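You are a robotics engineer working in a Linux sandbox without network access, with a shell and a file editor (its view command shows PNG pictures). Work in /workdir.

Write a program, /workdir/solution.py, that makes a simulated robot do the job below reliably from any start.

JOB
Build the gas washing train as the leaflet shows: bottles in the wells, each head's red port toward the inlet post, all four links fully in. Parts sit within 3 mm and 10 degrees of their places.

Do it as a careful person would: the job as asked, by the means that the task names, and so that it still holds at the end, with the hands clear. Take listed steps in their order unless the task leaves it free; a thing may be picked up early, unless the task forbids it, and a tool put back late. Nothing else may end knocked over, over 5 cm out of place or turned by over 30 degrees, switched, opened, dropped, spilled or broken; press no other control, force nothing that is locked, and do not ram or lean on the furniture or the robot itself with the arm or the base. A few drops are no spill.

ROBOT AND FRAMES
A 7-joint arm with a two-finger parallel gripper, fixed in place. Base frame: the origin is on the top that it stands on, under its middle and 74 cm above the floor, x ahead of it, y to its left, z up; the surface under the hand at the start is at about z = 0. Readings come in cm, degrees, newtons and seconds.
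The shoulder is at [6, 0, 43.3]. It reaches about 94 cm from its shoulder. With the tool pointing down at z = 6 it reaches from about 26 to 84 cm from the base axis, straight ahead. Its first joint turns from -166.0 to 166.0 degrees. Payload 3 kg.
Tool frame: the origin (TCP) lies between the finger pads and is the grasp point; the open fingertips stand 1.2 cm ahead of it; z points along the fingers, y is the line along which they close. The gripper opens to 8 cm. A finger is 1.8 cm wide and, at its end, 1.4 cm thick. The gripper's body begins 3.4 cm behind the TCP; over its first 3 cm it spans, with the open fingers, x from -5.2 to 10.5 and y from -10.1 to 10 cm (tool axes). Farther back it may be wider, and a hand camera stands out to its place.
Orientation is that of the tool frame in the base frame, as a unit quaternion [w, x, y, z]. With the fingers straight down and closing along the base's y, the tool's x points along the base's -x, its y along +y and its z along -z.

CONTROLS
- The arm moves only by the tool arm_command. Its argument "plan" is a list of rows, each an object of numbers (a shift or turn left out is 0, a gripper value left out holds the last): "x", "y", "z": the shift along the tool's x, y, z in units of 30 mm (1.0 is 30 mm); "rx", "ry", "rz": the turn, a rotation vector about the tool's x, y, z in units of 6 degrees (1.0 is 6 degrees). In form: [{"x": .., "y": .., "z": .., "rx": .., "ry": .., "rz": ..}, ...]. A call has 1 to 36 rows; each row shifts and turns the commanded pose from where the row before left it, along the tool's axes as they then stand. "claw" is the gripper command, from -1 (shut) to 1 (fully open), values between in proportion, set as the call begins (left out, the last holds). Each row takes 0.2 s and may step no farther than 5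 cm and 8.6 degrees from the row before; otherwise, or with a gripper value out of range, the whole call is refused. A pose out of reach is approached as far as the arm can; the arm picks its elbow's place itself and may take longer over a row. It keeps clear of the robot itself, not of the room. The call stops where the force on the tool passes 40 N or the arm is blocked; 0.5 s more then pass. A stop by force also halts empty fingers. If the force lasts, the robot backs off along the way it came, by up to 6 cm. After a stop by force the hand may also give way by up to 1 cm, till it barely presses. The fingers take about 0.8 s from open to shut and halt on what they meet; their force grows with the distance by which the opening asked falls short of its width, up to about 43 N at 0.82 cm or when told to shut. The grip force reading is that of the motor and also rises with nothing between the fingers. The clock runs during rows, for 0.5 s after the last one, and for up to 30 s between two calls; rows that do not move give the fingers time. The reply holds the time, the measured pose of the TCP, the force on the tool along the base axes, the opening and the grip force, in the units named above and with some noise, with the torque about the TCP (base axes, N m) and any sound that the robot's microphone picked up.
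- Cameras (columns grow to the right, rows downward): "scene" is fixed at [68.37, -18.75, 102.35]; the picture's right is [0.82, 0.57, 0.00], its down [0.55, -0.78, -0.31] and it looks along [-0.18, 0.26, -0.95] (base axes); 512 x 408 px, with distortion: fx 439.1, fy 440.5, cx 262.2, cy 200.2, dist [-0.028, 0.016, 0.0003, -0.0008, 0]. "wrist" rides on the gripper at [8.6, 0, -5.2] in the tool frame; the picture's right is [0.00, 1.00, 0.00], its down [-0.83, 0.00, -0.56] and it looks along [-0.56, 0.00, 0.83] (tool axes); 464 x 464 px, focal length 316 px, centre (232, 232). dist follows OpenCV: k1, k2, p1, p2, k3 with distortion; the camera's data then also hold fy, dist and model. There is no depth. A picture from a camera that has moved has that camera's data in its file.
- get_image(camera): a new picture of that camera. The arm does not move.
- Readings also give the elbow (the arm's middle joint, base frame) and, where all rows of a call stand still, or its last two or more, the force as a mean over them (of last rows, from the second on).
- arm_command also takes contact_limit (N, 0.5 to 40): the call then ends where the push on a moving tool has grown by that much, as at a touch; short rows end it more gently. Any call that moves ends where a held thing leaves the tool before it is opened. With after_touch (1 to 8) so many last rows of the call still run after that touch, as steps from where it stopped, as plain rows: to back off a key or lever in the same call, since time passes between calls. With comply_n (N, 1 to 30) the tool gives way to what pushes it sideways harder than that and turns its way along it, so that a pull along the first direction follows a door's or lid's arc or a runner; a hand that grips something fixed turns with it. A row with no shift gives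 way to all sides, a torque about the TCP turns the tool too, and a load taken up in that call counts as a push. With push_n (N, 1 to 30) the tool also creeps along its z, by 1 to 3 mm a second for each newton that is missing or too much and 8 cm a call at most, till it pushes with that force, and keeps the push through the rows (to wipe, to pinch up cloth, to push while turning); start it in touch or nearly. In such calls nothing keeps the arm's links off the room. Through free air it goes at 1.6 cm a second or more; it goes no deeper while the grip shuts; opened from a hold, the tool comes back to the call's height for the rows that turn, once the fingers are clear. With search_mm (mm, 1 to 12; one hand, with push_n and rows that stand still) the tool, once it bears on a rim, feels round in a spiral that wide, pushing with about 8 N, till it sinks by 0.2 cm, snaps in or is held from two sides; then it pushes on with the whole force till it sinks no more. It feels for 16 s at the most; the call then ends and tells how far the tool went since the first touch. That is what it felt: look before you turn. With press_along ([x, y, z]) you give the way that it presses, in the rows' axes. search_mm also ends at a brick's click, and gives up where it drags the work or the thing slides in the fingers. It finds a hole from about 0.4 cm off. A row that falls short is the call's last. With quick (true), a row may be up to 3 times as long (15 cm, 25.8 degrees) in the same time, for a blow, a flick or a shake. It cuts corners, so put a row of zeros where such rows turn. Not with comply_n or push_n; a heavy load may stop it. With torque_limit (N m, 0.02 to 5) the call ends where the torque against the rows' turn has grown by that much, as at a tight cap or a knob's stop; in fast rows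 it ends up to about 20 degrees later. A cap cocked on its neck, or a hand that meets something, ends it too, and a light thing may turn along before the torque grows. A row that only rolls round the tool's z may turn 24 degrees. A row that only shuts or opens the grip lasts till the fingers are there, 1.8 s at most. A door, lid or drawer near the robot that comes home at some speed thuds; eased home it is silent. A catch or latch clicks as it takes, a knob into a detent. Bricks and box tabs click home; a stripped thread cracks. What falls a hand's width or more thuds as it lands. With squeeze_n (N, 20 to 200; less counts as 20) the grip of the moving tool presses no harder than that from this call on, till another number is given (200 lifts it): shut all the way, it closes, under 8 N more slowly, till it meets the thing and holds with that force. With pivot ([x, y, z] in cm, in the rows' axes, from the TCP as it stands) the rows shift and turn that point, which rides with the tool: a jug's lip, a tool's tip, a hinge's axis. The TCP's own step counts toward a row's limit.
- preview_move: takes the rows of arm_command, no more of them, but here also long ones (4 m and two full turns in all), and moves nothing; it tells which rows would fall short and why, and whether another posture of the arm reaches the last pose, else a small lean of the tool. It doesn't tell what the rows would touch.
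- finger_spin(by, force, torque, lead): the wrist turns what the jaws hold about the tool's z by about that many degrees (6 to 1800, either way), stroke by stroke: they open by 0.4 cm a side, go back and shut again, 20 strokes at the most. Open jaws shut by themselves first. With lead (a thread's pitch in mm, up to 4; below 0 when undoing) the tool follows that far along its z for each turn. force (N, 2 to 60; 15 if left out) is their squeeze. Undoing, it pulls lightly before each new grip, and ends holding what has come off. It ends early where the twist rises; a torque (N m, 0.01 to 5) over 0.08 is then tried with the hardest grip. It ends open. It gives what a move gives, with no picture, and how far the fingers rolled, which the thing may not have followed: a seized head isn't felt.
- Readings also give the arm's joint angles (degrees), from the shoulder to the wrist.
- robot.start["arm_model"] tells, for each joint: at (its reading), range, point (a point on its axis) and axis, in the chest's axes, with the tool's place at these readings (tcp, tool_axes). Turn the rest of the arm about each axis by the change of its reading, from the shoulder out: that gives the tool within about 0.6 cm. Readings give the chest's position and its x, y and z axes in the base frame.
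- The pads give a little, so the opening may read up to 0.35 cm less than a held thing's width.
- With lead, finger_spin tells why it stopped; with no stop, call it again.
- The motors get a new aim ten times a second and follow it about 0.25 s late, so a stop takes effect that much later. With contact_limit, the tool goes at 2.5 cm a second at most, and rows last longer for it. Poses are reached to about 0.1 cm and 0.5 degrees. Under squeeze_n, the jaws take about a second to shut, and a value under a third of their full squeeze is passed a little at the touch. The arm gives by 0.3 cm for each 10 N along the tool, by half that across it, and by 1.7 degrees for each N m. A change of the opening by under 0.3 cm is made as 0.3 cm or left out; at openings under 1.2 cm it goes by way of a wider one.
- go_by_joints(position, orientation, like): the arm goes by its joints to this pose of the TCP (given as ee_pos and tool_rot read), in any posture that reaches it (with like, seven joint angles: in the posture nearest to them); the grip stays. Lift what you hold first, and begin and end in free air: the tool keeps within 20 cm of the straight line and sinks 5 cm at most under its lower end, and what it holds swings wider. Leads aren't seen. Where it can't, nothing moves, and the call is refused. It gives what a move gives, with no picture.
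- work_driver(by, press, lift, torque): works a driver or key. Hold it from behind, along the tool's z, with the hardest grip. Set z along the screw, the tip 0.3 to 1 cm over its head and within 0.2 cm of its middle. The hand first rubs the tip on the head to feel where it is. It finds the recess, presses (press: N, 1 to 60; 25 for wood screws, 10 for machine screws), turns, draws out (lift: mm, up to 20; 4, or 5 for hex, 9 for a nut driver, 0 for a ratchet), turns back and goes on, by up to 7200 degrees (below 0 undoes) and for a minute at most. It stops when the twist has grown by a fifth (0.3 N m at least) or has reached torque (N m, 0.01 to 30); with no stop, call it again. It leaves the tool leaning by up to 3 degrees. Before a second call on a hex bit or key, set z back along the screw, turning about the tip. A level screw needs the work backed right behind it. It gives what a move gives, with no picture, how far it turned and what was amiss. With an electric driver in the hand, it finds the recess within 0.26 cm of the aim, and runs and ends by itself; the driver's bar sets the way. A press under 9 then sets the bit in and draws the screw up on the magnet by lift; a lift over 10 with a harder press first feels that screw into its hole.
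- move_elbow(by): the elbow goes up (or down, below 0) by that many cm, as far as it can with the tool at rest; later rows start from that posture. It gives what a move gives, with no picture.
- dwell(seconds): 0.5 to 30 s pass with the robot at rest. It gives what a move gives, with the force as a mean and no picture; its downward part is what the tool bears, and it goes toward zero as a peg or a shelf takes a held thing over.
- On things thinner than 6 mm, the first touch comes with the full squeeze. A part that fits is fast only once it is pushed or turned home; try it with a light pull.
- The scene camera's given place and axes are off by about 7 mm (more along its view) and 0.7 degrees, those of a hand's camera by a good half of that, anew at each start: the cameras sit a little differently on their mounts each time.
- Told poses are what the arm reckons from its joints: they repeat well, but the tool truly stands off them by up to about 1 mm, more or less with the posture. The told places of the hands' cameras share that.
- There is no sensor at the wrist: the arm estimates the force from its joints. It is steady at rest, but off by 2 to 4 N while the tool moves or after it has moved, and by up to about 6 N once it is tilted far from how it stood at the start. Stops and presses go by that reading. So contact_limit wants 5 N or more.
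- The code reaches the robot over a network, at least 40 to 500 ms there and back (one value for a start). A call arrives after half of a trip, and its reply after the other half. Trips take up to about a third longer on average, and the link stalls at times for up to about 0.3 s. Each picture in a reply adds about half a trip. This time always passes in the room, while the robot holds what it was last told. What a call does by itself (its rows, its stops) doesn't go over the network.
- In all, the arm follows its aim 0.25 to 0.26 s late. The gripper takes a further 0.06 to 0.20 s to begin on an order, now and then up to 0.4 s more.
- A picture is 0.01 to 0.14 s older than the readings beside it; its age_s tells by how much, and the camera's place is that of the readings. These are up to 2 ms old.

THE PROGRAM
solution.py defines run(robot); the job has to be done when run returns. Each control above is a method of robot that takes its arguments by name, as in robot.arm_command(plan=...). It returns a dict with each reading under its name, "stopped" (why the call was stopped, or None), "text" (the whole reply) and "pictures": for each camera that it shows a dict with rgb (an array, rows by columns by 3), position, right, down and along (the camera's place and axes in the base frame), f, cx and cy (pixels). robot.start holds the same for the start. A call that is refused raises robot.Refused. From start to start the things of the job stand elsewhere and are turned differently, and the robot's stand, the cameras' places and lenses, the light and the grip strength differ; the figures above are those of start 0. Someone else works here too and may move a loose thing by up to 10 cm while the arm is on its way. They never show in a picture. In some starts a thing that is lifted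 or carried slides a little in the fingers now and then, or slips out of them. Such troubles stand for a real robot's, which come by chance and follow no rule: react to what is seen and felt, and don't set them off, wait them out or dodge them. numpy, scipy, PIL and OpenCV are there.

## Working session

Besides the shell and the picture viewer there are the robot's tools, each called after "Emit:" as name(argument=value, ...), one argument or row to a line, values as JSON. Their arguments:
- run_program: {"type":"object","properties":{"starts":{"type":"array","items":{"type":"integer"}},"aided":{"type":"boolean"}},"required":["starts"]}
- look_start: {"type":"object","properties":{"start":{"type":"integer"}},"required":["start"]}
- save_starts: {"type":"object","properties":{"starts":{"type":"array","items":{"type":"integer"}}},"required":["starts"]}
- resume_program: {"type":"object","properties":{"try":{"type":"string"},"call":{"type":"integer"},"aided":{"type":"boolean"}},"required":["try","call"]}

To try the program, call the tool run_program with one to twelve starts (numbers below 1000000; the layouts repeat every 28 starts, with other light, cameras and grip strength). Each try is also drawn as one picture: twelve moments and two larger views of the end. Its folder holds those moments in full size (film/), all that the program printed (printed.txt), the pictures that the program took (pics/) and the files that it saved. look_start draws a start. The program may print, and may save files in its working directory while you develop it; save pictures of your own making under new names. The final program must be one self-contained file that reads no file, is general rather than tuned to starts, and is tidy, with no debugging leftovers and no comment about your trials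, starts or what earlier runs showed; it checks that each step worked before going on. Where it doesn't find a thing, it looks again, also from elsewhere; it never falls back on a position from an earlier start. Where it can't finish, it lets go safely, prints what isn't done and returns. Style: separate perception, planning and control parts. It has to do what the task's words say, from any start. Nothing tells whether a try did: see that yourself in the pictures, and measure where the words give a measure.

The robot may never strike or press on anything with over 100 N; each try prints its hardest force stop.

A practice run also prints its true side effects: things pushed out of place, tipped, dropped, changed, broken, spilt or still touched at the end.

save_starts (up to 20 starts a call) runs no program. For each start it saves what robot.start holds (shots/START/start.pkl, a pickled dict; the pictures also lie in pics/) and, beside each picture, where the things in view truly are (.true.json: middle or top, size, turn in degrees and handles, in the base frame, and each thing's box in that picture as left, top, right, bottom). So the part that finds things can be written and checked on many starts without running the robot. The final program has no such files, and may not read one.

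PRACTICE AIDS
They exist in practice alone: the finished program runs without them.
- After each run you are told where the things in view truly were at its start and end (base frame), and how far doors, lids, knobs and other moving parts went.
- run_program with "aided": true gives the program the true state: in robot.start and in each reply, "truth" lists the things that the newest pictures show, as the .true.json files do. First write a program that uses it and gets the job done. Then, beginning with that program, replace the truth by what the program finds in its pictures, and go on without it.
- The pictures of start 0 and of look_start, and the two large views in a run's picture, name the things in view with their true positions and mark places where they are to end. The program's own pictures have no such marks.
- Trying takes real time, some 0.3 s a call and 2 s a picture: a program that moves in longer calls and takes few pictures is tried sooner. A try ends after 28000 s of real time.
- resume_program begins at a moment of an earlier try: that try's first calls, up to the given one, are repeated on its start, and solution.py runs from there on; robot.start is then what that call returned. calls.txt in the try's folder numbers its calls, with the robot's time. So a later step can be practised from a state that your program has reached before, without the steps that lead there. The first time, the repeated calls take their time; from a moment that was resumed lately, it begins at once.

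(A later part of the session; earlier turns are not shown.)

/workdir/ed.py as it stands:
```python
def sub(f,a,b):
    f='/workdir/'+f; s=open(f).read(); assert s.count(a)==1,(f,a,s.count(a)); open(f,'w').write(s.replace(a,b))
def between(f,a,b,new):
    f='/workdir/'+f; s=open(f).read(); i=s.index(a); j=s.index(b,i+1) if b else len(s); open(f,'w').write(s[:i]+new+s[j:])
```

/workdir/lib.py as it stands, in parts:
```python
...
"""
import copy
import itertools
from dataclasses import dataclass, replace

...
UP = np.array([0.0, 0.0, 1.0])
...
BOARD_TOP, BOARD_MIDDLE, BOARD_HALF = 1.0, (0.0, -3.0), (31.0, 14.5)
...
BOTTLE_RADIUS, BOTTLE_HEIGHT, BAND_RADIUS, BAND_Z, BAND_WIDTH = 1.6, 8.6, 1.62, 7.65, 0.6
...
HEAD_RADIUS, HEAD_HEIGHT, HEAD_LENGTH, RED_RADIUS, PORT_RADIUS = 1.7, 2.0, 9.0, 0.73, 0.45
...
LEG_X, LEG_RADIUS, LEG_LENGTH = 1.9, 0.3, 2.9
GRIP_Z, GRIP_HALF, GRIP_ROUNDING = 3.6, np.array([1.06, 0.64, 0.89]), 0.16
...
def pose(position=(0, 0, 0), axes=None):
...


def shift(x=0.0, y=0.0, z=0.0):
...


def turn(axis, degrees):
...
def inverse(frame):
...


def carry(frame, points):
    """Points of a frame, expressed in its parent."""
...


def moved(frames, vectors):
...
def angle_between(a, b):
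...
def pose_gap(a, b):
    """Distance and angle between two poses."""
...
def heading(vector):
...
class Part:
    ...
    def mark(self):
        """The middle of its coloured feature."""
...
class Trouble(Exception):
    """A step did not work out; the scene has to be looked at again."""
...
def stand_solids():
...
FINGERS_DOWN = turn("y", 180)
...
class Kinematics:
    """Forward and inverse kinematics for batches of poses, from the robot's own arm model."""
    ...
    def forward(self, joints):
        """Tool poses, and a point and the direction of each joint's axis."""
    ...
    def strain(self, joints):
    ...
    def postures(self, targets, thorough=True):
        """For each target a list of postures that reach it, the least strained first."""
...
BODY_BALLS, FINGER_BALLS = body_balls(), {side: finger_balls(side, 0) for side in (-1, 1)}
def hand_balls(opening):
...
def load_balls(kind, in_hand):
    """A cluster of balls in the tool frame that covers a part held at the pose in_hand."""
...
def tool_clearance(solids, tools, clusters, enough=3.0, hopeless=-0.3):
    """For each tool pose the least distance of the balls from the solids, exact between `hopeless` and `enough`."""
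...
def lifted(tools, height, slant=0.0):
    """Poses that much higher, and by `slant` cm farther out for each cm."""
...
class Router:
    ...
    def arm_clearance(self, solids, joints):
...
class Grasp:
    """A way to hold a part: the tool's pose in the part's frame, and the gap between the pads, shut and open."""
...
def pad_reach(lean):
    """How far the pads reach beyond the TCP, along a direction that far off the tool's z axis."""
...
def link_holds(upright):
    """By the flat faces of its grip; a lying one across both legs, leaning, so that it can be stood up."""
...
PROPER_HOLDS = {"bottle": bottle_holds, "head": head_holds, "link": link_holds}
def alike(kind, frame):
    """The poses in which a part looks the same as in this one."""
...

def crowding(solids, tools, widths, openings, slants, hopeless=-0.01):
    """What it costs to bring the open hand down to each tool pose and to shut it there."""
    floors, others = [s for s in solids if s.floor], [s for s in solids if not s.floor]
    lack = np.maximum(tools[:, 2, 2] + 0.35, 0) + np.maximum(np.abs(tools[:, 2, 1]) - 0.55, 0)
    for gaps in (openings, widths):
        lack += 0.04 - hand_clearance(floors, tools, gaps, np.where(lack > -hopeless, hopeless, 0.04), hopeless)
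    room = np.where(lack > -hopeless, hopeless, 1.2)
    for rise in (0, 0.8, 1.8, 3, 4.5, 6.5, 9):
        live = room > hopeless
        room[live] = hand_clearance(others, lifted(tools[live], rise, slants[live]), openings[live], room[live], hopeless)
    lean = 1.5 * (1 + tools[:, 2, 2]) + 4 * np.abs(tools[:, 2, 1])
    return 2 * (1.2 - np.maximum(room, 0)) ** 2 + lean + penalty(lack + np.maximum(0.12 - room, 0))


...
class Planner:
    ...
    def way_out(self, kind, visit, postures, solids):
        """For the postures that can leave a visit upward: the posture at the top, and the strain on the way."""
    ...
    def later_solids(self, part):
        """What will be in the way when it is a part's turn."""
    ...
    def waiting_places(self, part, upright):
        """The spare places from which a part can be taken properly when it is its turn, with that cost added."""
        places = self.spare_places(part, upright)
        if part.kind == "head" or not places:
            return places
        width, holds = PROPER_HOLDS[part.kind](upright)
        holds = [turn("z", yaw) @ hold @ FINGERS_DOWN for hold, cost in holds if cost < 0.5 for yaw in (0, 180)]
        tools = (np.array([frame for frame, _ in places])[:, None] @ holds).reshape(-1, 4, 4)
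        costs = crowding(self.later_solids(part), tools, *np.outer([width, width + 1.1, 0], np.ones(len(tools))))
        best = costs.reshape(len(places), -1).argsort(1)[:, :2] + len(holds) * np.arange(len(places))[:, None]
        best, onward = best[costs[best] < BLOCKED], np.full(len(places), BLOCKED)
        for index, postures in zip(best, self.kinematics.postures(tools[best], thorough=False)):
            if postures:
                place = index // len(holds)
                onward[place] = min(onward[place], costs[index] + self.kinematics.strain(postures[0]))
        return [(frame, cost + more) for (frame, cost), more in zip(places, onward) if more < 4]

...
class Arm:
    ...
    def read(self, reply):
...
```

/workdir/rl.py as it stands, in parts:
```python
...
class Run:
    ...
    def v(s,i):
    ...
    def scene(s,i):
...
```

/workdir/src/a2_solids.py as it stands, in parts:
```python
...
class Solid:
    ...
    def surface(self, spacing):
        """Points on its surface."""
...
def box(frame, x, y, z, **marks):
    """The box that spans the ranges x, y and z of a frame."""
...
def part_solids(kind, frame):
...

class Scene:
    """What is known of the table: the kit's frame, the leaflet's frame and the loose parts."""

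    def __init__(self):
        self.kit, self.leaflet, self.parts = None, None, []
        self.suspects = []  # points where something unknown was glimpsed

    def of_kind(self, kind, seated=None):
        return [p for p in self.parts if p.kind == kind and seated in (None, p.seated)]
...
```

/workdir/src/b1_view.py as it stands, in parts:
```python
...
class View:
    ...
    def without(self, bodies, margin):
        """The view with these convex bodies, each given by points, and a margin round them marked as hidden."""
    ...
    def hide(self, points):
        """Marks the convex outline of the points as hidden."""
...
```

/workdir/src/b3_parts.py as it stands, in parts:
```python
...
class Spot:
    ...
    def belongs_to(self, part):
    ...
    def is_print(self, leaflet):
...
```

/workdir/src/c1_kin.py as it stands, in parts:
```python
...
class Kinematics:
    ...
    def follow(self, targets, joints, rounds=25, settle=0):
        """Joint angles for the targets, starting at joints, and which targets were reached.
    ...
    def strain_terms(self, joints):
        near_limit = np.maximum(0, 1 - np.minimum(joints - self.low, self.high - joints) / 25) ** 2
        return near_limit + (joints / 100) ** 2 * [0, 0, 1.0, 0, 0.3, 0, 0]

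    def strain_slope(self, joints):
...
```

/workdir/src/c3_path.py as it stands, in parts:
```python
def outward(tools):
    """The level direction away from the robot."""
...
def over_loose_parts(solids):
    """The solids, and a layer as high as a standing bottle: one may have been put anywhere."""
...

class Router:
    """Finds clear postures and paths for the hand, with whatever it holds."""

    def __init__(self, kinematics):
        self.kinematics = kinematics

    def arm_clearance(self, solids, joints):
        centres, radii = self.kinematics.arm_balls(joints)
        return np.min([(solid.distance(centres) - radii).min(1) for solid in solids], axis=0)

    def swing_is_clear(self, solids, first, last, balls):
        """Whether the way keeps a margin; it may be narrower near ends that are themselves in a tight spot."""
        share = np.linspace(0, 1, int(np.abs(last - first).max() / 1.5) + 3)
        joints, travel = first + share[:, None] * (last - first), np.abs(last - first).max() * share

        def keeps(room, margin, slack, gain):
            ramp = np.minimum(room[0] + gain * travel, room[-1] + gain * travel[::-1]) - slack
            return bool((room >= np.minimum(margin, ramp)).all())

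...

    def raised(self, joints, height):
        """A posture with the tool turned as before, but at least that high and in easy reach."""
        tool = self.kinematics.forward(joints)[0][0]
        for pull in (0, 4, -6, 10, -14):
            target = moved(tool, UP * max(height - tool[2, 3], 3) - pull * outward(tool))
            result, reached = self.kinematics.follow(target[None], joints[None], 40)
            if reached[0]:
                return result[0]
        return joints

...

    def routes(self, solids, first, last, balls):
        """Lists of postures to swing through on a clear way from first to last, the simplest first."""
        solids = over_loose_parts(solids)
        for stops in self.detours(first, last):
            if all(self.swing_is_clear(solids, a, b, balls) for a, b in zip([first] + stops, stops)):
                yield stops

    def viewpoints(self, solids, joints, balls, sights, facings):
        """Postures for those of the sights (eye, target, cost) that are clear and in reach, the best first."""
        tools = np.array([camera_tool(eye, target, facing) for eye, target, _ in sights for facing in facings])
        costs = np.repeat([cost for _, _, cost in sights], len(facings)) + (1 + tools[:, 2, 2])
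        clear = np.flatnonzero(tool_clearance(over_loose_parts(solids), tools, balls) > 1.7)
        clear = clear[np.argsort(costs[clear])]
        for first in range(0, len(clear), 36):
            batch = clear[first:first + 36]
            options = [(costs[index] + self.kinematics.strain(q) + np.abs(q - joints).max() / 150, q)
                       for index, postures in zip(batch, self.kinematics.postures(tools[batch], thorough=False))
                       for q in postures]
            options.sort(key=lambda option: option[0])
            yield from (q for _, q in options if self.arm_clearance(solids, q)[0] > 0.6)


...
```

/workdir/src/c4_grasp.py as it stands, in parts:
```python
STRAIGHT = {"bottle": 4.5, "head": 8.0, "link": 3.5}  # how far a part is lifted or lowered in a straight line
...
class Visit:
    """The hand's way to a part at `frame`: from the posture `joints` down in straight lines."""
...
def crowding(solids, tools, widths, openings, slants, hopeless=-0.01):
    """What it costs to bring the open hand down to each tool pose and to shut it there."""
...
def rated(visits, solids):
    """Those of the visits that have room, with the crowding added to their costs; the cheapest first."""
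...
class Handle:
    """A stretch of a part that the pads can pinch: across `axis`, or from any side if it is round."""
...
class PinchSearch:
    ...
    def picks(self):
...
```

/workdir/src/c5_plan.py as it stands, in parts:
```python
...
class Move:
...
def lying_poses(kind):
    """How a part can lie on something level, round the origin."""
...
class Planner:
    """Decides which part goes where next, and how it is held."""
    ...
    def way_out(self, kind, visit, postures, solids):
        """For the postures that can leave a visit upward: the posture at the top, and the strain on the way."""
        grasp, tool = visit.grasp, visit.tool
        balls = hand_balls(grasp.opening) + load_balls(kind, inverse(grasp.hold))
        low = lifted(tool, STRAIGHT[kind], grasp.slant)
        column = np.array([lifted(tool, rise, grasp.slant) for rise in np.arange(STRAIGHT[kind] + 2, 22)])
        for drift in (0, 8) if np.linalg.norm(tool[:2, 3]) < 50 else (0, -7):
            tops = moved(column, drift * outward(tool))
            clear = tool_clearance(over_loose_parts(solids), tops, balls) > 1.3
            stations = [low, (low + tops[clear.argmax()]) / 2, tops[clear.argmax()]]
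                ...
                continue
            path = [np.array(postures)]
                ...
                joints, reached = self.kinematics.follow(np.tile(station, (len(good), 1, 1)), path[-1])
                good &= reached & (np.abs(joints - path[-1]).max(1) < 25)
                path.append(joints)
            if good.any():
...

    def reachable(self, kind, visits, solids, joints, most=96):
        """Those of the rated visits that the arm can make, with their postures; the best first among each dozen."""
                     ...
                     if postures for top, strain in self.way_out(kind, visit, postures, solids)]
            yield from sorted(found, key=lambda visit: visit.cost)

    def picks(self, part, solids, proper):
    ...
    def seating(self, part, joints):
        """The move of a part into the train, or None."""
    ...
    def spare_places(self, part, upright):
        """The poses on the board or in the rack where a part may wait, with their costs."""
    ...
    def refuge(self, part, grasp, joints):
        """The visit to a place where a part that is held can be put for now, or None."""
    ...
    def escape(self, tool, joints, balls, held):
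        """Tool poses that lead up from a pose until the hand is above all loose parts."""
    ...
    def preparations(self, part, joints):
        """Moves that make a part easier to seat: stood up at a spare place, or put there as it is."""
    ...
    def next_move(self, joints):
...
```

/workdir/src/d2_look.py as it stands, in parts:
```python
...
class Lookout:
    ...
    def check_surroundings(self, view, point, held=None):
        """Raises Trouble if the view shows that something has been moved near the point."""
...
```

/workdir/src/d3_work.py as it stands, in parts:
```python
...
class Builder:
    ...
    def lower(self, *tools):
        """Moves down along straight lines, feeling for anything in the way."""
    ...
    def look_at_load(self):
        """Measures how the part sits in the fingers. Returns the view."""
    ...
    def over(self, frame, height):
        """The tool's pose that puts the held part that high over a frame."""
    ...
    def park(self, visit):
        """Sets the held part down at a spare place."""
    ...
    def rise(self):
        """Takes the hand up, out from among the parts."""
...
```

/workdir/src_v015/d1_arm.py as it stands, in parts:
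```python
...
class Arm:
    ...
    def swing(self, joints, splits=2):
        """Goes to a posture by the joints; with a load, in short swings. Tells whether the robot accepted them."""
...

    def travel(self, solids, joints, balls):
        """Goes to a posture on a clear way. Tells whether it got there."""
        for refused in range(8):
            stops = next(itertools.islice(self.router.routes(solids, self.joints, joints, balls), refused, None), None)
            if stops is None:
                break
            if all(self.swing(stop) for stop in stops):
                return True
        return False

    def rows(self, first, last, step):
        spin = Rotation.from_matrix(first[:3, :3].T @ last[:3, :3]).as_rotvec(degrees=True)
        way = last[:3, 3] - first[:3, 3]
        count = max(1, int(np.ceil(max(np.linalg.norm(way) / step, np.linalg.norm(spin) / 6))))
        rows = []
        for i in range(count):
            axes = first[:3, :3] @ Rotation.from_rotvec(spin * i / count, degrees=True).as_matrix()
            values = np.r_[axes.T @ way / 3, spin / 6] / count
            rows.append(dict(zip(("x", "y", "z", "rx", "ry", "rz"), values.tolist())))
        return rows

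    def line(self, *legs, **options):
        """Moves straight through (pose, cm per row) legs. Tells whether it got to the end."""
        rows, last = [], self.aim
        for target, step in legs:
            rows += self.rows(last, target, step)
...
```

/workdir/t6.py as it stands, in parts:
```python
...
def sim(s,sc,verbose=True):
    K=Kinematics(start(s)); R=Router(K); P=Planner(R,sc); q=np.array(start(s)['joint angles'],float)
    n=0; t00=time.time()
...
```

```bash
cd /workdir && export OMP_NUM_THREADS=1 && cat > t19.py <<'EOF'
from rl import *
r=Run('018_start14'); K=r.K
print(K.low,K.high)
for q in ([140,55,-89,153,35,59,102],[150,52,-100,158,29,62,105],[133,44,-86,158,25,61,80],[74,18,-38,147,-150,-22,-173]):
    T,P,A=K.forward(np.array(q,float)); print(P[0,3].round(1),P[0,5].round(1),T[0,:3,3].round(1),T[0,:3,2].round(2),r.R.arm_clearance(stand_solids(),np.array(q,float)))
EOF
python3 t19.py; sed -n '/MOVE 14 /,/MOVE 15 /p' runs/018_start14/dev.txt | cut -c1-170 | awk 'NR<14'; sed -n '/MOVE 14 /,/MOVE 15 /p' runs/018_start14/dev.txt | grep -v REFUSED | cut -c1-170 | tail -12;  sed -n '/MOVE 1 /,/MOVE 2 /p' runs/018_start14/dev.txt | cut -c1-170 | head -5
```

```text
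[-164.  -99. -164.   26. -164.  -33. -209.] [164.  99. 164. 174. 164. 179. 119.]
[-8.6 23.  61.3] [26.3 26.1 43.5] [35.2 16.6 25.2] [ 0.02 -0.54 -0.84] [-5.71]
[-10.7  19.   63.9] [24.3 23.8 46.9] [32.7 14.8 28. ] [-0.01 -0.52 -0.85] [-9.15]
[-3.2 22.  65.6] [27.5 21.2 41.2] [30.9  9.7 22.1] [-0.23 -0.6  -0.77] [-1.17]
[15.3 13.9 71.3] [35.1 21.  38.2] [26.3 19.4 17.6] [-0.01 -0.01 -1.  ] [9.15]
 601.8 #356 MOVE 14 link (-21.67 3.67 1.64 t90.0 y-0.7) PARK (-21.50 -14.50 1.00 t0.0 y30.0)  w4.4 lean 32/58 cost 1.4 2.1 cpu 2
 610.1 #359   REFUSED [84, 19, -46, 156, 10, 56, 7] -> [150, 52, -100, 158, 29, 62, 105] [32.8  14.74 28.  ] it found no way there; nothing moved
 612.2 #360   REFUSED [117, 34, -73, 157, 18, 59, 57] -> [150, 52, -100, 158, 29, 62, 105] [32.8  14.74 28.  ] it found no way there; nothing moved
 613.7 #361   REFUSED [133, 44, -86, 158, 25, 61, 80] -> [150, 52, -100, 158, 29, 62, 105] [32.8  14.74 28.  ] it found no way there; nothing moved
 617.6 #365   confirm v91 link  [0.88 0.44] d [-0.01  0.12  0.  ] (-21.66 3.79 1.64 t90.0 y-0.4) ERR[-0.1   0.11 -0.05] tt90
 621.2 #367   confirm v92 link  [0.88 0.  ] d [0.01 0.04 0.  ] (-21.69 3.82 1.64 t90.0 y-1.0) ERR[-0.11  0.14 -0.05] tt90
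 629.3 #372   REFUSED [140, 55, -89, 153, 35, 59, 102] -> [157, 57, -117, 153, 18, 76, 102] [32.77 14.73 38.  ] it found no way there; nothing moved
 629.3 #372   REFUSED [140, 55, -89, 153, 35, 59, 102] -> [148, 56, -103, 153, 27, 67, 102] [34.56 16.01 31.78] it found no way there; nothing moved
 629.3 #372   REFUSED [140, 55, -89, 153, 35, 59, 102] -> [144, 56, -96, 153, 31, 63, 102] [35.08 16.23 28.46] it found no way there; nothing moved
 629.3 #372 TROUBLE no clear way was found
 629.3 #372   REFUSED [140, 55, -89, 153, 35, 59, 102] -> [149, 58, -111, 148, 21, 75, 99] [35.31 16.18 38.  ] it found no way there; nothing moved
 629.3 #372   REFUSED [140, 55, -89, 153, 35, 59, 102] -> [145, 57, -100, 151, 28, 67, 101] [35.81 16.61 31.36] it found no way there; nothing moved
 629.3 #372   REFUSED [140, 55, -89, 153, 35, 59, 102] -> [142, 56, -94, 152, 31, 63, 101] [35.68 16.49 28.15] it found no way there; nothing moved
 617.6 #365   confirm v91 link  [0.88 0.44] d [-0.01  0.12  0.  ] (-21.66 3.79 1.64 t90.0 y-0.4) ERR[-0.1   0.11 -0.05] tt90
 621.2 #367   confirm v92 link  [0.88 0.  ] d [0.01 0.04 0.  ] (-21.69 3.82 1.64 t90.0 y-1.0) ERR[-0.11  0.14 -0.05] tt90
 629.3 #372 TROUBLE no clear way was found
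 629.3 #372 TROUBLE no clear way was found
 629.3 #372 TROUBLE no clear way was found
 629.3 #372 TROUBLE no clear way was found
 633.6 #374   held v93 [0.83 0.  ] d [ 0.08 -0.02  0.1 ] rot [0.   4.08 0.  ] ERR[-0.03  0.1  -0.16] tt89 w 4.29
 637.0 #376   held v94 [0.62 0.  ] d [ 0.01 -0.01  0.02] rot [0. 0. 0.] ERR[-0.07  0.11 -0.2 ] tt93 w 4.29
 643.9 #381   confirm v95 link  [0.88 0.44] d [-0.04 -0.05  0.  ] (-21.68 3.77 1.64 t90.0 y-0.1) ERR[-0.13  0.1  -0.05] tt90
 662.8 #391 STOCK 99 views; missing []
 662.8 #391     link (-21.68 3.77 1.64 t90.0 y-0.1) level
 662.8 #391 MOVE 15 link (-21.68 3.77 1.64 t90.0 y-0.1) PARK (-21.50 -14.50 1.00 t0.0 y30.0)  w4.4 lean 32/58 cost 1.4 2.1 cpu 2
  93.3 #57 MOVE 1 bottle (-20.03 -3.56 1.00 t0.0 y-4.4) SEAT (0.00 0.00 2.20 t0.0 y135.0)  w3.2 lean 0/0 cost 1.8 0.5 cpu 16
 116.2 #61   confirm v21 bottle  [0.86 0.  ] d [ 0. -0.  0.] (-20.03 -3.57 1.00 t0.0 y-14.4) ERR[-0.09  0.01  0.01] tt0
 119.7 #63   confirm v22 bottle  [0.93 0.62] d [0.01 0.01 0.  ] (-20.02 -3.56 1.00 t0.0 y-7.9) ERR[-0.08  0.01  0.01] tt0
 125.9 #67 TROUBLE no clear way was found
 125.9 #67 TROUBLE no clear way was found
```

```bash
cd /workdir && export OMP_NUM_THREADS=1 && cat > /tmp/e2.py <<'EOF'
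import sys; sys.path.insert(0,'/workdir')
from ed import *
# strain
sub('src/c1_kin.py','''        return near_limit + (joints / 100) ** 2 * [0, 0, 1.0, 0, 0.3, 0, 0]
''','''        far = (joints / 100) ** 2
        return near_limit + far * [0, 0, 1.0, 0, 0.3, 0, 0] + far ** 2 * [0.3, 0, 3.0, 0, 0, 0, 0]
''')
# router
between('src/c3_path.py','class Router:','    def arm_clearance(','''class Router:
    """Finds clear postures and paths for the hand, with whatever it holds."""

    def __init__(self, kinematics):
        self.kinematics = kinematics
        self.shunned = []  # postures that the arm could not get to

    def is_shunned(self, joints):
        return any(np.abs(joints - other).max() < 20 for other in self.shunned)

''')
between('src/c3_path.py','    def raised(self','    def routes(','''    def raised(self, joints, height, share=0.0):
        """A posture with the tool turned as before, at least that high, and by a share nearer to easy reach."""
        tool = self.kinematics.forward(joints)[0][0]
        for pull in share * (np.linalg.norm(tool[:2, 3]) - 52) + np.array([0, 4, -6, 10, -14]):
            target = moved(tool, UP * max(height - tool[2, 3], 3) - pull * outward(tool))
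            result, reached = self.kinematics.follow(target[None], joints[None], 40)
            if reached[0]:
                return result[0]
        return joints

    def detours(self, first, last):
        yield [last]
        for height, share in ((20, 0), (28, 0), (28, 0.7), (38, 0), (38, 1), (48, 0.5)):
            start, end = self.raised(first, height, share), self.raised(last, height, share)
            yield from ([start, last], [end, last], [start, end, last])
        start, end, random = self.raised(first, 34, 0.8), self.raised(last, 34, 0.8), np.random.default_rng(0)
        for spread in np.linspace(0, 1, 16):
            hub = (start + end) / 2 * [1, 0, 0, 0, spread, 0, 1] + [0, -10, 0, 115, 0, 65, 0]
            hub += spread * random.uniform(-1, 1, 7) * [40, 15, 20, 15, 40, 40, 60]
            yield [start, np.clip(hub, self.kinematics.low + 8, self.kinematics.high - 8), end, last]

''')
sub('src/c3_path.py','''    def viewpoints(self''','''    def has_route(self, solids, first, last, balls):
        return not self.is_shunned(last) and any(self.routes(solids, first, last, balls))

    def viewpoints(self''')
sub('src/c3_path.py',"if self.arm_clearance(solids, q)[0] > 0.6)","if self.arm_clearance(solids, q)[0] > 0.6 and not self.is_shunned(q))")
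# arm
between('src/d1_arm.py','    def travel(self','    def rows(','''    def travel(self, solids, joints, balls):
        """Goes to a posture on a clear way. Tells whether it got there."""
        for refused in range(5):
            stops = next(itertools.islice(self.router.routes(solids, self.joints, joints, balls), refused, None), None)
            if stops is not None and all(self.swing(stop) for stop in stops):
                return True
            if (stops is None or refused == 2) and not self.back_off(solids, balls):
                break
        self.router.shunned.append(joints)
        return False

    def back_off(self, solids, balls):
        """Takes the tool straight toward a roomy place, as far as the way is clear. Tells whether it moved."""
        first = self.aim
        way = (52 - np.linalg.norm(first[:2, 3])) * outward(first) + max(34 - first[2, 3], 0) * UP
        steps = np.array([moved(first, share * way) for share in np.linspace(0, 1, 12)])
        room = tool_clearance(over_loose_parts(solids), steps, balls)
        last = steps[np.cumprod(room > min(room[0] - 0.1, 1.3)).sum() - 1]
        if pose_gap(first, last)[0] < 3:
            return False
        if not self.line((last, 2.0)):
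            raise Trouble(f"a move was stopped: {self.stopped}")
        return True

''')
# planner
sub('src/c5_plan.py','''                good &= reached & (np.abs(joints - path[-1]).max(1) < 25)
''','''                good &= reached & (np.abs(joints - path[-1]).max(1) < 25) & (self.router.arm_clearance(solids, joints) > 0)
''')
sub('src/c5_plan.py','''        balls = hand_balls(grasp.opening) + load_balls(kind, inverse(grasp.hold))
''','''        balls = loaded_hand(kind, grasp)
''')
sub('src/c5_plan.py','''            yield from sorted(found, key=lambda visit: visit.cost)
''','''            for visit in sorted(found, key=lambda visit: visit.cost):
                if joints is None or self.router.has_route(solids, joints, visit.joints, loaded_hand(kind, visit.grasp, loaded)):
                    yield visit
''')
EOF
echo
```

```text
(no output)
```

```bash
cd /workdir && export OMP_NUM_THREADS=1 && python3 - <<'EOF'
s=open('/tmp/e2.py').read()
i=s.index("sub('src/c5_plan.py','''            yield from sorted(found")
s=s[:i]+r'''
between('src/c5_plan.py','    def place(self, part','    def seating(',"""    def place(self, part, pick, goals, joints):
        \"\"\"The best visit that takes a part, held as after the visit `pick`, to one of the goals (frame, cost), or None.\"\"\"
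        solids, grasp = self.scene.solids(without=[part]), pick.grasp
        if not grasp.exact:
            tilted = tilted_rest(part.kind, pick)
            goals = [(rolled, cost) for frame, cost in goals for rolled in rolled_level(part.kind, frame, grasp.hold)] + [
                (shift(*centre_of(part.kind, frame)[:2], BOARD_TOP) @ turn("z", heading(frame[:3, 2])) @ tilted, cost + 2.5)
                for frame, cost in goals if not part.upright]
        visits = self.reachable(part.kind, rated([Visit(grasp, *goal) for goal in goals], solids), solids, joints)
        balls = loaded_hand(part.kind, grasp)
        return next((v for v in itertools.islice(visits, 4) if self.router.has_route(solids, joints, v.joints, balls)), None)

    def transfer(self, part, goals, joints, proper=True, seats=False):
        \"\"\"The cheapest move of a part to one of the goals, or None.\"\"\"
        solids, best, tried = self.scene.solids(without=[part]), None, []
        for pick in self.reachable(part.kind, self.picks(part, solids, proper), solids, joints, 180) if goals else ():
            if len(tried) > 20 or best and (len(tried) > 7 or pick.cost + 1 > best.cost - min(c for _, c in goals)):
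                break
            if pick.grasp in tried or not self.router.has_route(solids, joints, pick.joints, hand_balls(pick.grasp.opening)):
                continue
            tried.append(pick.grasp)
            place = self.place(part, pick, goals, pick.joints)
            if place is not None and (best is None or pick.cost + place.cost < best.cost):
                best = Move(part, pick, place, seats)
        return best

""")
between('src/c5_plan.py','def lying_poses(kind):','class Planner:','')
sub('src/c5_plan.py',"([np.eye(4)] if upright else lying_poses(kind))","rest_poses(kind, upright)")
between('src/c5_plan.py','    def refuge(','    def escape(',"""    def refuge(self, part, pick, joints):
        \"\"\"The visit to a place where a part that is held can be put for now, or None.\"\"\"
        for upright in (True, False) if pick.grasp.exact else (part.upright,):
            visit = self.place(part, pick, self.spare_places(part, upright), joints)
            if visit is not None:
                return visit
        return None

""")
sub('src/d3_work.py',"self.planner.refuge(self.held, self.grasp, self.arm.joints) if attempt < 3 else None\n                self.park(visit or self.origin)",
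 "self.planner.refuge(self.held, origin, self.arm.joints) if attempt < 3 else None\n                self.park(visit or origin)")
sub('src/d3_work.py',"""                self.rise()
                visit =""","""                self.rise()
                origin = replace(self.origin, grasp=self.grasp)
                visit =""")
sub('src/d3_work.py',"""        self.lookout.check_surroundings(self.look_at_load(), frame[:3, 3], self.held)
        self.lower(self.over(frame, STRAIGHT[kind]))
""","""        self.look_at_load()
        self.lower(self.over(frame, STRAIGHT[kind]))
""")
sub('src/d2_look.py',"def check_surroundings(self, view, point, held=None):","def check_surroundings(self, view, point):")
sub('src/d2_look.py',"for part in scene.parts if held is None else ():","for part in scene.parts:")
sub('src/d2_look.py',"""        if held is not None:
            view = view.without([solid.surface(1.0) for solid in part_solids(held.kind, held.pose)], 0.8)
""","")
sub('src/d2_look.py',"""                scene.suspects += list(places)
""","")
between('src/b1_view.py','    def without(self, bodies','    def hide(self','')
between('src/b3_parts.py','    def belongs_to(','    def is_print(',"""    def belongs_to(self, part):
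        \"\"\"Whether it is a part's blue mark, or that mark mirrored in a link's legs.\"\"\"
        points, allowed = part.mark[None], {"link": 1.6, "bottle": 2.0, "head": 0.0}[part.kind]
        if part.kind == "link" and self.thickness * np.linalg.norm(part.mark - self.view.eye) < 2.5 * LEG_RADIUS:
            points = np.r_[points, carry(part.pose, [(x, 0, z) for x in (-LEG_X, LEG_X) for z in (0.8, 2.6)])]
        return np.linalg.norm(np.cross(points - self.view.eye, self.ray), axis=1).min() < allowed

""")
sub('src/c4_grasp.py',"""def proper_picks(part):""",'''+"'''"+r'''def rest_poses(kind, upright):
    """How a part can stand or lie on something level, round the origin."""
    if upright:
        return [np.eye(4)]
    if kind == "link":
        return [shift(z=GRIP_HALF[1]) @ turn("x", side) @ shift(z=-MIDDLE[kind]) for side in (90, -90)]
    return [shift(z=BOTTLE_RADIUS if kind == "bottle" else HEAD_RADIUS) @ turn("y", -90) @ shift(z=-MIDDLE[kind])]


def centre_of(kind, frame):
    return carry(frame, MIDDLE[kind] * UP)


def rolled_level(kind, frame, hold):
    """A round part's poses in which the fingers close along the frame's y axis; a link can't roll."""
    return [frame] if kind == "link" else [frame @ turn("z", side - heading(hold[:3, 1])) for side in (90, -90)]


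def tilted_rest(kind, pick):
    """The pose round the origin in which a part, tilted as it is taken, or else a finger, meets the floor."""
    frame = turn("z", -heading(pick.frame[:3, 2])) @ pose(axes=pick.frame[:3, :3]) @ shift(z=-MIDDLE[kind])
    balls = loaded_hand(kind, pick.grasp) + hand_balls(pick.grasp.width)
    return lifted(frame, 0.05 - tool_clearance([FLOOR], frame @ pick.grasp.hold, balls, 10, -10)[0])


def loaded_hand(kind, grasp):
    return hand_balls(grasp.opening) + load_balls(kind, inverse(grasp.hold))


def proper_picks(part):'''+"'''"+r''')
sub('src/c4_grasp.py',"BLOCKED = 50.0","""MIDDLE = {"bottle": BOTTLE_HEIGHT / 2, "head": -HEAD_LENGTH / 3, "link": 2.3}  # along a part's z axis
FLOOR = box(np.eye(4), (-50, 50), (-50, 50), (-50, 0), floor=True)
BLOCKED = 50.0""")
sub('src/c4_grasp.py',"Handle((0, 0, 1.6), (0, 0, 1.2), 0, False","Handle((0, 0, 1.9), (0, 0, 0.9), 0, False")
sub('src/c4_grasp.py',"""Handle((-LEG_X, 0, 1.3), (0, 0, 1.1), 2, True, 2 * LEG_RADIUS, 55, 0.5),
             Handle((LEG_X, 0, 1.3), (0, 0, 1.1), 2, True, 2 * LEG_RADIUS, 55, 0.5)]}""","""Handle((-LEG_X, 0, 1.4), (0, 0, 1.0), 2, True, 2 * LEG_RADIUS, 55, 1.0),
             Handle((LEG_X, 0, 1.4), (0, 0, 1.0), 2, True, 2 * LEG_RADIUS, 55, 1.0)]}""")
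sub('src/c4_grasp.py',"""        costs = 1.0 + handle.cost + 1.5 * excess ** 2 + np.abs(drags) + 3 * slants + 8 * np.maximum(0.45 - overlap, 0)
""","""        shallow = 2 * np.maximum(0.8 - overlap, 0) + 6 * np.maximum(0.45 - overlap, 0)
        costs = 0.7 + handle.cost + 1.5 * excess ** 2 + np.abs(drags) + 3 * slants + shallow
""")
sub('src/c4_grasp.py',"""        lack += np.maximum(tight / BLOCKED - 1, 0)
""","""        lack += np.maximum(tight / BLOCKED - 1, 0)
        costs[live] += self.laying_costs(holds, widths, openings)
""")
sub('src/c4_grasp.py',"""    def breed(self""",'''+"'''"+r'''    def laying_costs(self, holds, widths, openings):
        """How awkward it is to put the part to rest with each hold."""
        kind, costs = self.part.kind, []
        for rest in rest_poses(kind, self.part.upright):
            for poses in zip(*(rolled_level(kind, rest, hold) for hold in holds)):
                cost = crowding([FLOOR], np.array(poses) @ holds, widths, openings, np.zeros(len(holds)), -2)
                costs.append(np.where(cost < BLOCKED, np.minimum(cost / 2, 1.5), 1 + cost / BLOCKED))
        return np.min(costs, axis=0) if costs else 0.0

    def breed(self'''+"'''"+r''')
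between('src/c5_plan.py','        for part in due:\n            if not (part.kind == "head" and part.upright):','        spots = [part.mark',"""        moves = [next(filter(None, self.preparations(part, joints)), None) for part in due
                 if not (part.kind == "head" and part.upright)]
        yield from sorted(filter(None, moves), key=lambda move: move.cost + move.part.moves / 2)
""")
'''
open('/tmp/e2.py','w').write(s)
EOF
python3 /tmp/e2.py && sed -i 's/^class Scene:/class Scene:/' src/a2_solids.py && python3 build.py dev.py && python3 - <<'EOF'
import sys; sys.path.insert(0,'/workdir')
from ed import *
sub('t6.py',"    K=Kinematics(start(s));","    sc.suspects=[]; K=Kinematics(start(s));")
EOF
cat > t20.py <<'EOF'
from rl import *
import sys,time
for a in sys.argv[1:]:
    n,k=a.split(':'); r=Run(n); sc,q=r.scene(int(k)); P=Planner(r.R,sc); t0=time.time(); m=P.next_move(q)
    if m is None: print(a,'none',time.time()-t0); continue
    g=m.pick.grasp; d=lambda p:'%s t%.0f'%((inverse(sc.kit)@p)[:3,3].round(1),angle_between(p[:3,2],UP))
    print(a,m.part.kind,d(m.part.pose),d(m.place.frame),'exact' if g.exact else 'pinch','w%.1f'%g.width,'lean %.0f/%.0f'%tuple(angle_between(v.tool[:3,2],-UP) for v in (m.pick,m.place)),'c %.1f %.1f'%(m.pick.cost,m.place.cost),m.pick.joints.round(),m.place.joints.round(),'%.0fs'%(time.time()-t0),flush=True)
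EOF
python3 t20.py 018_start8:3 018_start8:7 018_start14:1 018_start14:14 018_start0:12 018_start0:14 018_start10:9 018_start10:17
```

```text
018_start8:3 bottle [-26.7  -8.5   1. ] t0 [11.2  0.   2.2] t0 exact w3.2 lean 0/0 c 2.0 0.5 [  74.   18.  -38.  147. -150.  -22. -173.] [  46.   40.    6.   99.   -6.   41. -185.] 1s
018_start8:7 bottle [-26.8  -8.5   1. ] t0 [-5.6 -0.   2.2] t0 exact w3.2 lean 0/0 c 1.9 0.6 [  77.   18.  -42.  147. -146.  -22. -171.] [ 51.  20.   3. 136.  -2.  24. -19.] 1s
018_start14:1 bottle [-20.   -3.6   1. ] t0 [0.  0.  2.2] t0 exact w3.2 lean 0/0 c 2.5 0.5 [-24.  18.  42. 146. 149. -23.  80.] [ 10.  17.   0. 139.  -0.  24.  -5.] 19s
018_start14:14 link [-21.7   3.7   1.6] t90 [-21.5   3.7   1.6] t90 pinch w1.8 lean 3/3 c 1.9 0.7 [   5.   17.   12.  163.  -46.    3. -111.] [   5.   17.   13.  163.  -45.    4. -117.] 10s
018_start0:12 link [-5.9 10.3  1.9] t104 [-26.8   6.    1.6] t90 pinch w0.6 lean 26/9 c 3.4 0.9 [ 45.  32. -13. 124. -26.  40. -44.] [ 56.  18. -11. 157.  38.  16.   7.] 9s
018_start0:14 link [-6.1  9.7  2.9] t117 [-20.3   4.    1.6] t90 pinch w0.6 lean 26/4 c 3.3 1.0 [ 43.  31. -10. 122. -23.  45. -45.] [ -8.  22.  22. 157. -51.   6. -57.] 9s
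018_start10:9 link [  7.2 -17.6   1.6] t90 [-23.8 -14.5   1.6] t90 pinch w0.6 lean 0/0 c 2.3 1.6 [-10.  33.  -0. 125.  -0.  21.  26.] [ 13.  18.  -2. 163. 100.   1.  91.] 26s
018_start10:17 link [-18.6   4.8   5.5] t179 [-24.5 -13.3   1.6] t90 pinch w4.4 lean 41/50 c 6.1 2.3 [  24.   21.   12.  144.  -38.   56. -194.] [-28.  19.  -2. 159.  59.  51.   1.] 9s
```

```bash
cd /workdir && export OMP_NUM_THREADS=1 && cat > t19.py <<'EOF'
from rl import *
r=Run('018_start14'); sc,q=r.scene(14); P=Planner(r.R,sc); part=[p for p in sc.parts if not p.seated][0]
sol=sc.solids(without=[part]); print(part.pose.round(2))
V=rated(proper_picks(part),sol); print(len(V))
goals=P.waiting_places(part,True); print(len(goals))
for v in V:
    ps=r.K.postures([v.tool])[0]
    print('lean %.0f'%angle_between(v.tool[:3,2],-UP),v.tool[:3,2].round(2),'camz %.2f'%v.tool[2,0],'c %.1f'%v.cost,[(p.round().astype(int).tolist(),round(r.K.strain(p),1)) for p in ps[:2]],len(P.way_out('link',v,ps,sol)) if ps else None, P.place(part,v,goals,q) is not None)
EOF
python3 t19.py
```

```text
[[ 1.   -0.    0.01 32.77]
 [-0.01  0.    1.   12.34]
 [-0.   -1.    0.    1.65]
 [ 0.    0.    0.    1.  ]]
10
286
lean 28 [-0.01 -0.47 -0.88] camz 0.47 c 0.2 [([35, 37, -3, 146, -59, 25, 3], np.float64(0.1)), ([83, 46, -29, 150, 26, 14, -58], np.float64(0.3))] 1 False
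lean 28 [-0.01 -0.47 -0.88] camz -0.47 c 0.2 [([47, 37, -12, 147, -49, 20, -184], np.float64(0.1)), ([97, 54, -35, 147, 55, 22, 101], np.float64(0.6))] 0 True
lean 32 [-0.01 -0.53 -0.85] camz 0.53 c 0.2 [([36, 37, -2, 145, -56, 30, 2], np.float64(0.1)), ([85, 47, -31, 149, 20, 18, -52], np.float64(0.3))] 1 False
lean 32 [-0.01 -0.53 -0.85] camz -0.53 c 0.2 [([46, 38, -10, 146, -48, 25, -184], np.float64(0.1)), ([102, 58, -39, 145, 52, 28, 105], np.float64(0.8))] 0 True
lean 40 [-0.01 -0.64 -0.77] camz 0.64 c 0.4 [([39, 39, 0, 141, -51, 40, 0], np.float64(0.1)), ([89, 50, -33, 145, 12, 27, -44], np.float64(0.3))] 0 False
lean 28 [-0.01 -0.47 -0.88] camz 0.47 c 1.0 [([35, 36, -3, 146, -59, 25, 2], np.float64(0.1)), ([83, 46, -29, 150, 25, 14, -58], np.float64(0.3))] 1 False
lean 28 [-0.01 -0.47 -0.88] camz -0.47 c 1.0 [([46, 37, -12, 148, -49, 20, -184], np.float64(0.1)), ([97, 54, -36, 147, 55, 23, 101], np.float64(0.6))] 0 True
lean 32 [-0.01 -0.53 -0.85] camz 0.53 c 1.0 [([36, 37, -2, 145, -56, 30, 1], np.float64(0.1)), ([85, 47, -31, 149, 20, 18, -52], np.float64(0.3))] 1 False
lean 32 [-0.01 -0.53 -0.85] camz -0.53 c 1.0 [([46, 37, -10, 146, -48, 26, -184], np.float64(0.1)), ([102, 58, -39, 145, 52, 28, 105], np.float64(0.8))] 0 True
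lean 40 [-0.01 -0.64 -0.77] camz 0.64 c 1.2 [([39, 39, 0, 141, -51, 40, 0], np.float64(0.1)), ([89, 50, -33, 145, 12, 27, -44], np.float64(0.3))] 0 False
```

```bash
cd /workdir && export OMP_NUM_THREADS=1 && cat > /tmp/e3.py <<'EOF'
import sys; sys.path.insert(0,'/workdir')
from ed import *
between('src/c4_grasp.py','def proper_picks(part):','def crowding(','''@functools.lru_cache(maxsize=None)
def proper_grasps(kind, upright):
    """The grasps, with their costs, that let a part be seated, or stood up if it lies."""
    width, holds = PROPER_HOLDS[kind](upright)
    visits = [Visit(Grasp(hold @ FINGERS_DOWN, width, width + 1.1), np.eye(4), cost) for hold, cost in holds]
    standing = [visit.grasp for visit in (visits if upright else rated(visits, [FLOOR]))]
    return [(visit.grasp, visit.cost) for visit in visits if visit.grasp in standing]


def proper_picks(part):
    if not (part.upright or part.kind == "bottle" or part.kind == "link" and part.level):
        return []
    grasps = proper_grasps(part.kind, part.upright)
    return [Visit(grasp, frame, cost) for frame in alike(part.kind, part.pose) for grasp, cost in grasps]


''')
sub('src/a1_model.py','import copy\n','import copy\nimport functools\n')
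between('src/c5_plan.py','        width, holds = PROPER_HOLDS[part.kind](upright)','    def refuge(','''        grasps, solids = [g for g, cost in proper_grasps(part.kind, upright) if cost < 0.5], self.later_solids(part)
        holds = [turn("z", yaw) @ grasp.hold for grasp in grasps for yaw in (0, 180)]
        tools = (np.array([frame for frame, _ in places])[:, None] @ holds).reshape(-1, 4, 4)
        costs = crowding(solids, tools, *np.outer([grasps[0].width, grasps[0].opening, 0], np.ones(len(tools))))
        best = costs.reshape(len(places), -1).argsort(1)[:, :2] + len(holds) * np.arange(len(places))[:, None]
        best, onward = best[costs[best] < BLOCKED], np.full(len(places), BLOCKED)
        np.minimum.at(onward, best // len(holds), costs[best] + self.lifting_strain(tools[best], solids))
        return [(frame, cost + more) for (frame, cost), more in zip(places, onward)
                if more < 4 and np.linalg.norm(centre_of(part.kind, frame) - centre_of(part.kind, part.pose)) > 2]

    def lifting_strain(self, tools, solids):
        """For each tool pose, roughly the strain of the arm on a straight way up from there."""
        found = [(index, q) for index, postures in enumerate(self.kinematics.postures(tools, thorough=False))
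                 for q in postures]
        result, strain = np.full(len(tools), BLOCKED), np.zeros(len(found))
        if found:
            owners, joints = map(np.array, zip(*found))
            for rise in (0, 6, 12, 18):
                joints, reached = self.kinematics.follow(lifted(tools[owners], rise), joints, 12)
                good = reached & (self.router.arm_clearance(solids, joints) > 1.5)
                strain = np.maximum(strain, np.where(good, self.kinematics.strain(joints), BLOCKED))
            np.minimum.at(result, owners, strain)
        return result

''')
EOF
python3 /tmp/e3.py && python3 build.py dev.py && python3 -c "
from lib import *
for k in ('link','bottle'): print([(round(angle_between(g.hold[:3,2],-UP)),round(g.hold[2,0],1),c) for g,c in proper_grasps(k,False)])
" && python3 t20.py 018_start14:14 018_start14:13 018_start0:12 018_start10:17 && (nohup python3 t6.py 0 2 5 6 7 8 9 10 11 12 > o1.txt 2>&1 &) && (nohup python3 t6.py 14 15 16 17 18 19 20 21 23 24 > o2.txt 2>&1 &)
```

```text
[(38, np.float64(0.6), 0), (38, np.float64(0.6), 0.8), (42, np.float64(0.7), 0), (42, np.float64(0.7), 0.8), (46, np.float64(0.7), 0), (46, np.float64(0.7), 0.8), (50, np.float64(0.8), 0), (50, np.float64(0.8), 0.8)]
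[(38, np.float64(0.6), 0.4), (38, np.float64(-0.6), 0.4), (42, np.float64(0.7), 0.4), (42, np.float64(-0.7), 0.4), (46, np.float64(0.7), 0.4), (46, np.float64(-0.7), 0.4), (50, np.float64(0.8), 0.4), (50, np.float64(-0.8), 0.4), (58, np.float64(0.8), 0.4), (58, np.float64(-0.8), 0.4), (64, np.float64(0.9), 0.4), (38, np.float64(0.6), 0.6), (38, np.float64(-0.6), 0.6), (42, np.float64(0.7), 0.6), (42, np.float64(-0.7), 0.6), (46, np.float64(0.7), 0.6), (46, np.float64(-0.7), 0.6), (50, np.float64(0.8), 0.6), (50, np.float64(-0.8), 0.6), (58, np.float64(0.8), 0.6), (58, np.float64(-0.8), 0.6), (64, np.float64(0.9), 0.6), (64, np.float64(-0.9), 0.6)]
018_start14:14 none 1.5698721408843994
018_start14:13 none 0.0874028205871582
018_start0:12 none 0.07651901245117188
018_start10:17 none 0.07658529281616211
```

```bash
cd /workdir && export OMP_NUM_THREADS=1 && pkill -f t6.py; python3 - <<'EOF'
import sys; sys.path.insert(0,'/workdir')
from ed import *
between('src/c4_grasp.py','        (shift(0, depth - pad_reach(90 - lean), 2.4)','\n\n\nPROPER_HOLDS','''        (shift(0, depth - pad_reach(90 - lean), 2.9) @ turn("x", lean) @ turn("z", flip), cost)
        for lean in (38, 42, 46, 50, 58, 62) for depth, cost in ((0.5, 0), (0.35, 0.8)) for flip in (-90, 90)]''')
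EOF
python3 build.py dev.py && python3 -c "
from lib import *
w,H=link_holds(False)
for h,c in H:
    if c: continue
    t=h@FINGERS_DOWN
    ly=[r@t for r in rest_poses('link',False)]
    print(round(angle_between(t[:3,2],-UP)),round(t[2,0],1),'standing',tool_clearance([FLOOR],t,hand_balls(5.5),9,-9).round(2),'lying',tool_clearance([FLOOR],ly,BODY_BALLS,9,-9).round(2),tool_clearance([FLOOR],ly,hand_balls(5.5),9,-9).round(2))
"
```

```text
38 0.6 standing [1.35] lying [-9.62 -3.44] [-9.62 -3.44]
38 -0.6 standing [0.38] lying [-13.39  -0.15] [-13.39  -0.15]
42 0.7 standing [1.36] lying [-9.3  -2.72] [-9.3  -2.72]
42 -0.7 standing [-0.35] lying [-9.3   0.34] [-9.3   0.09]
46 0.7 standing [1.37] lying [-9.72 -1.99] [-9.72 -1.99]
46 -0.7 standing [-1.08] lying [-9.72  0.82] [-9.72  0.09]
50 0.8 standing [1.39] lying [-10.1   -1.25] [-10.1   -1.25]
50 -0.8 standing [-1.78] lying [-10.1    1.31] [-10.1    0.09]
58 0.8 standing [0.48] lying [-10.71   0.24] [-10.71   0.09]
58 -0.8 standing [-3.2] lying [-10.71   2.25] [-10.71   0.09]
62 0.9 standing [0.03] lying [-10.93   0.99] [-10.93   0.09]
62 -0.9 standing [-3.99] lying [-10.93   2.7 ] [-10.93   0.09]
```

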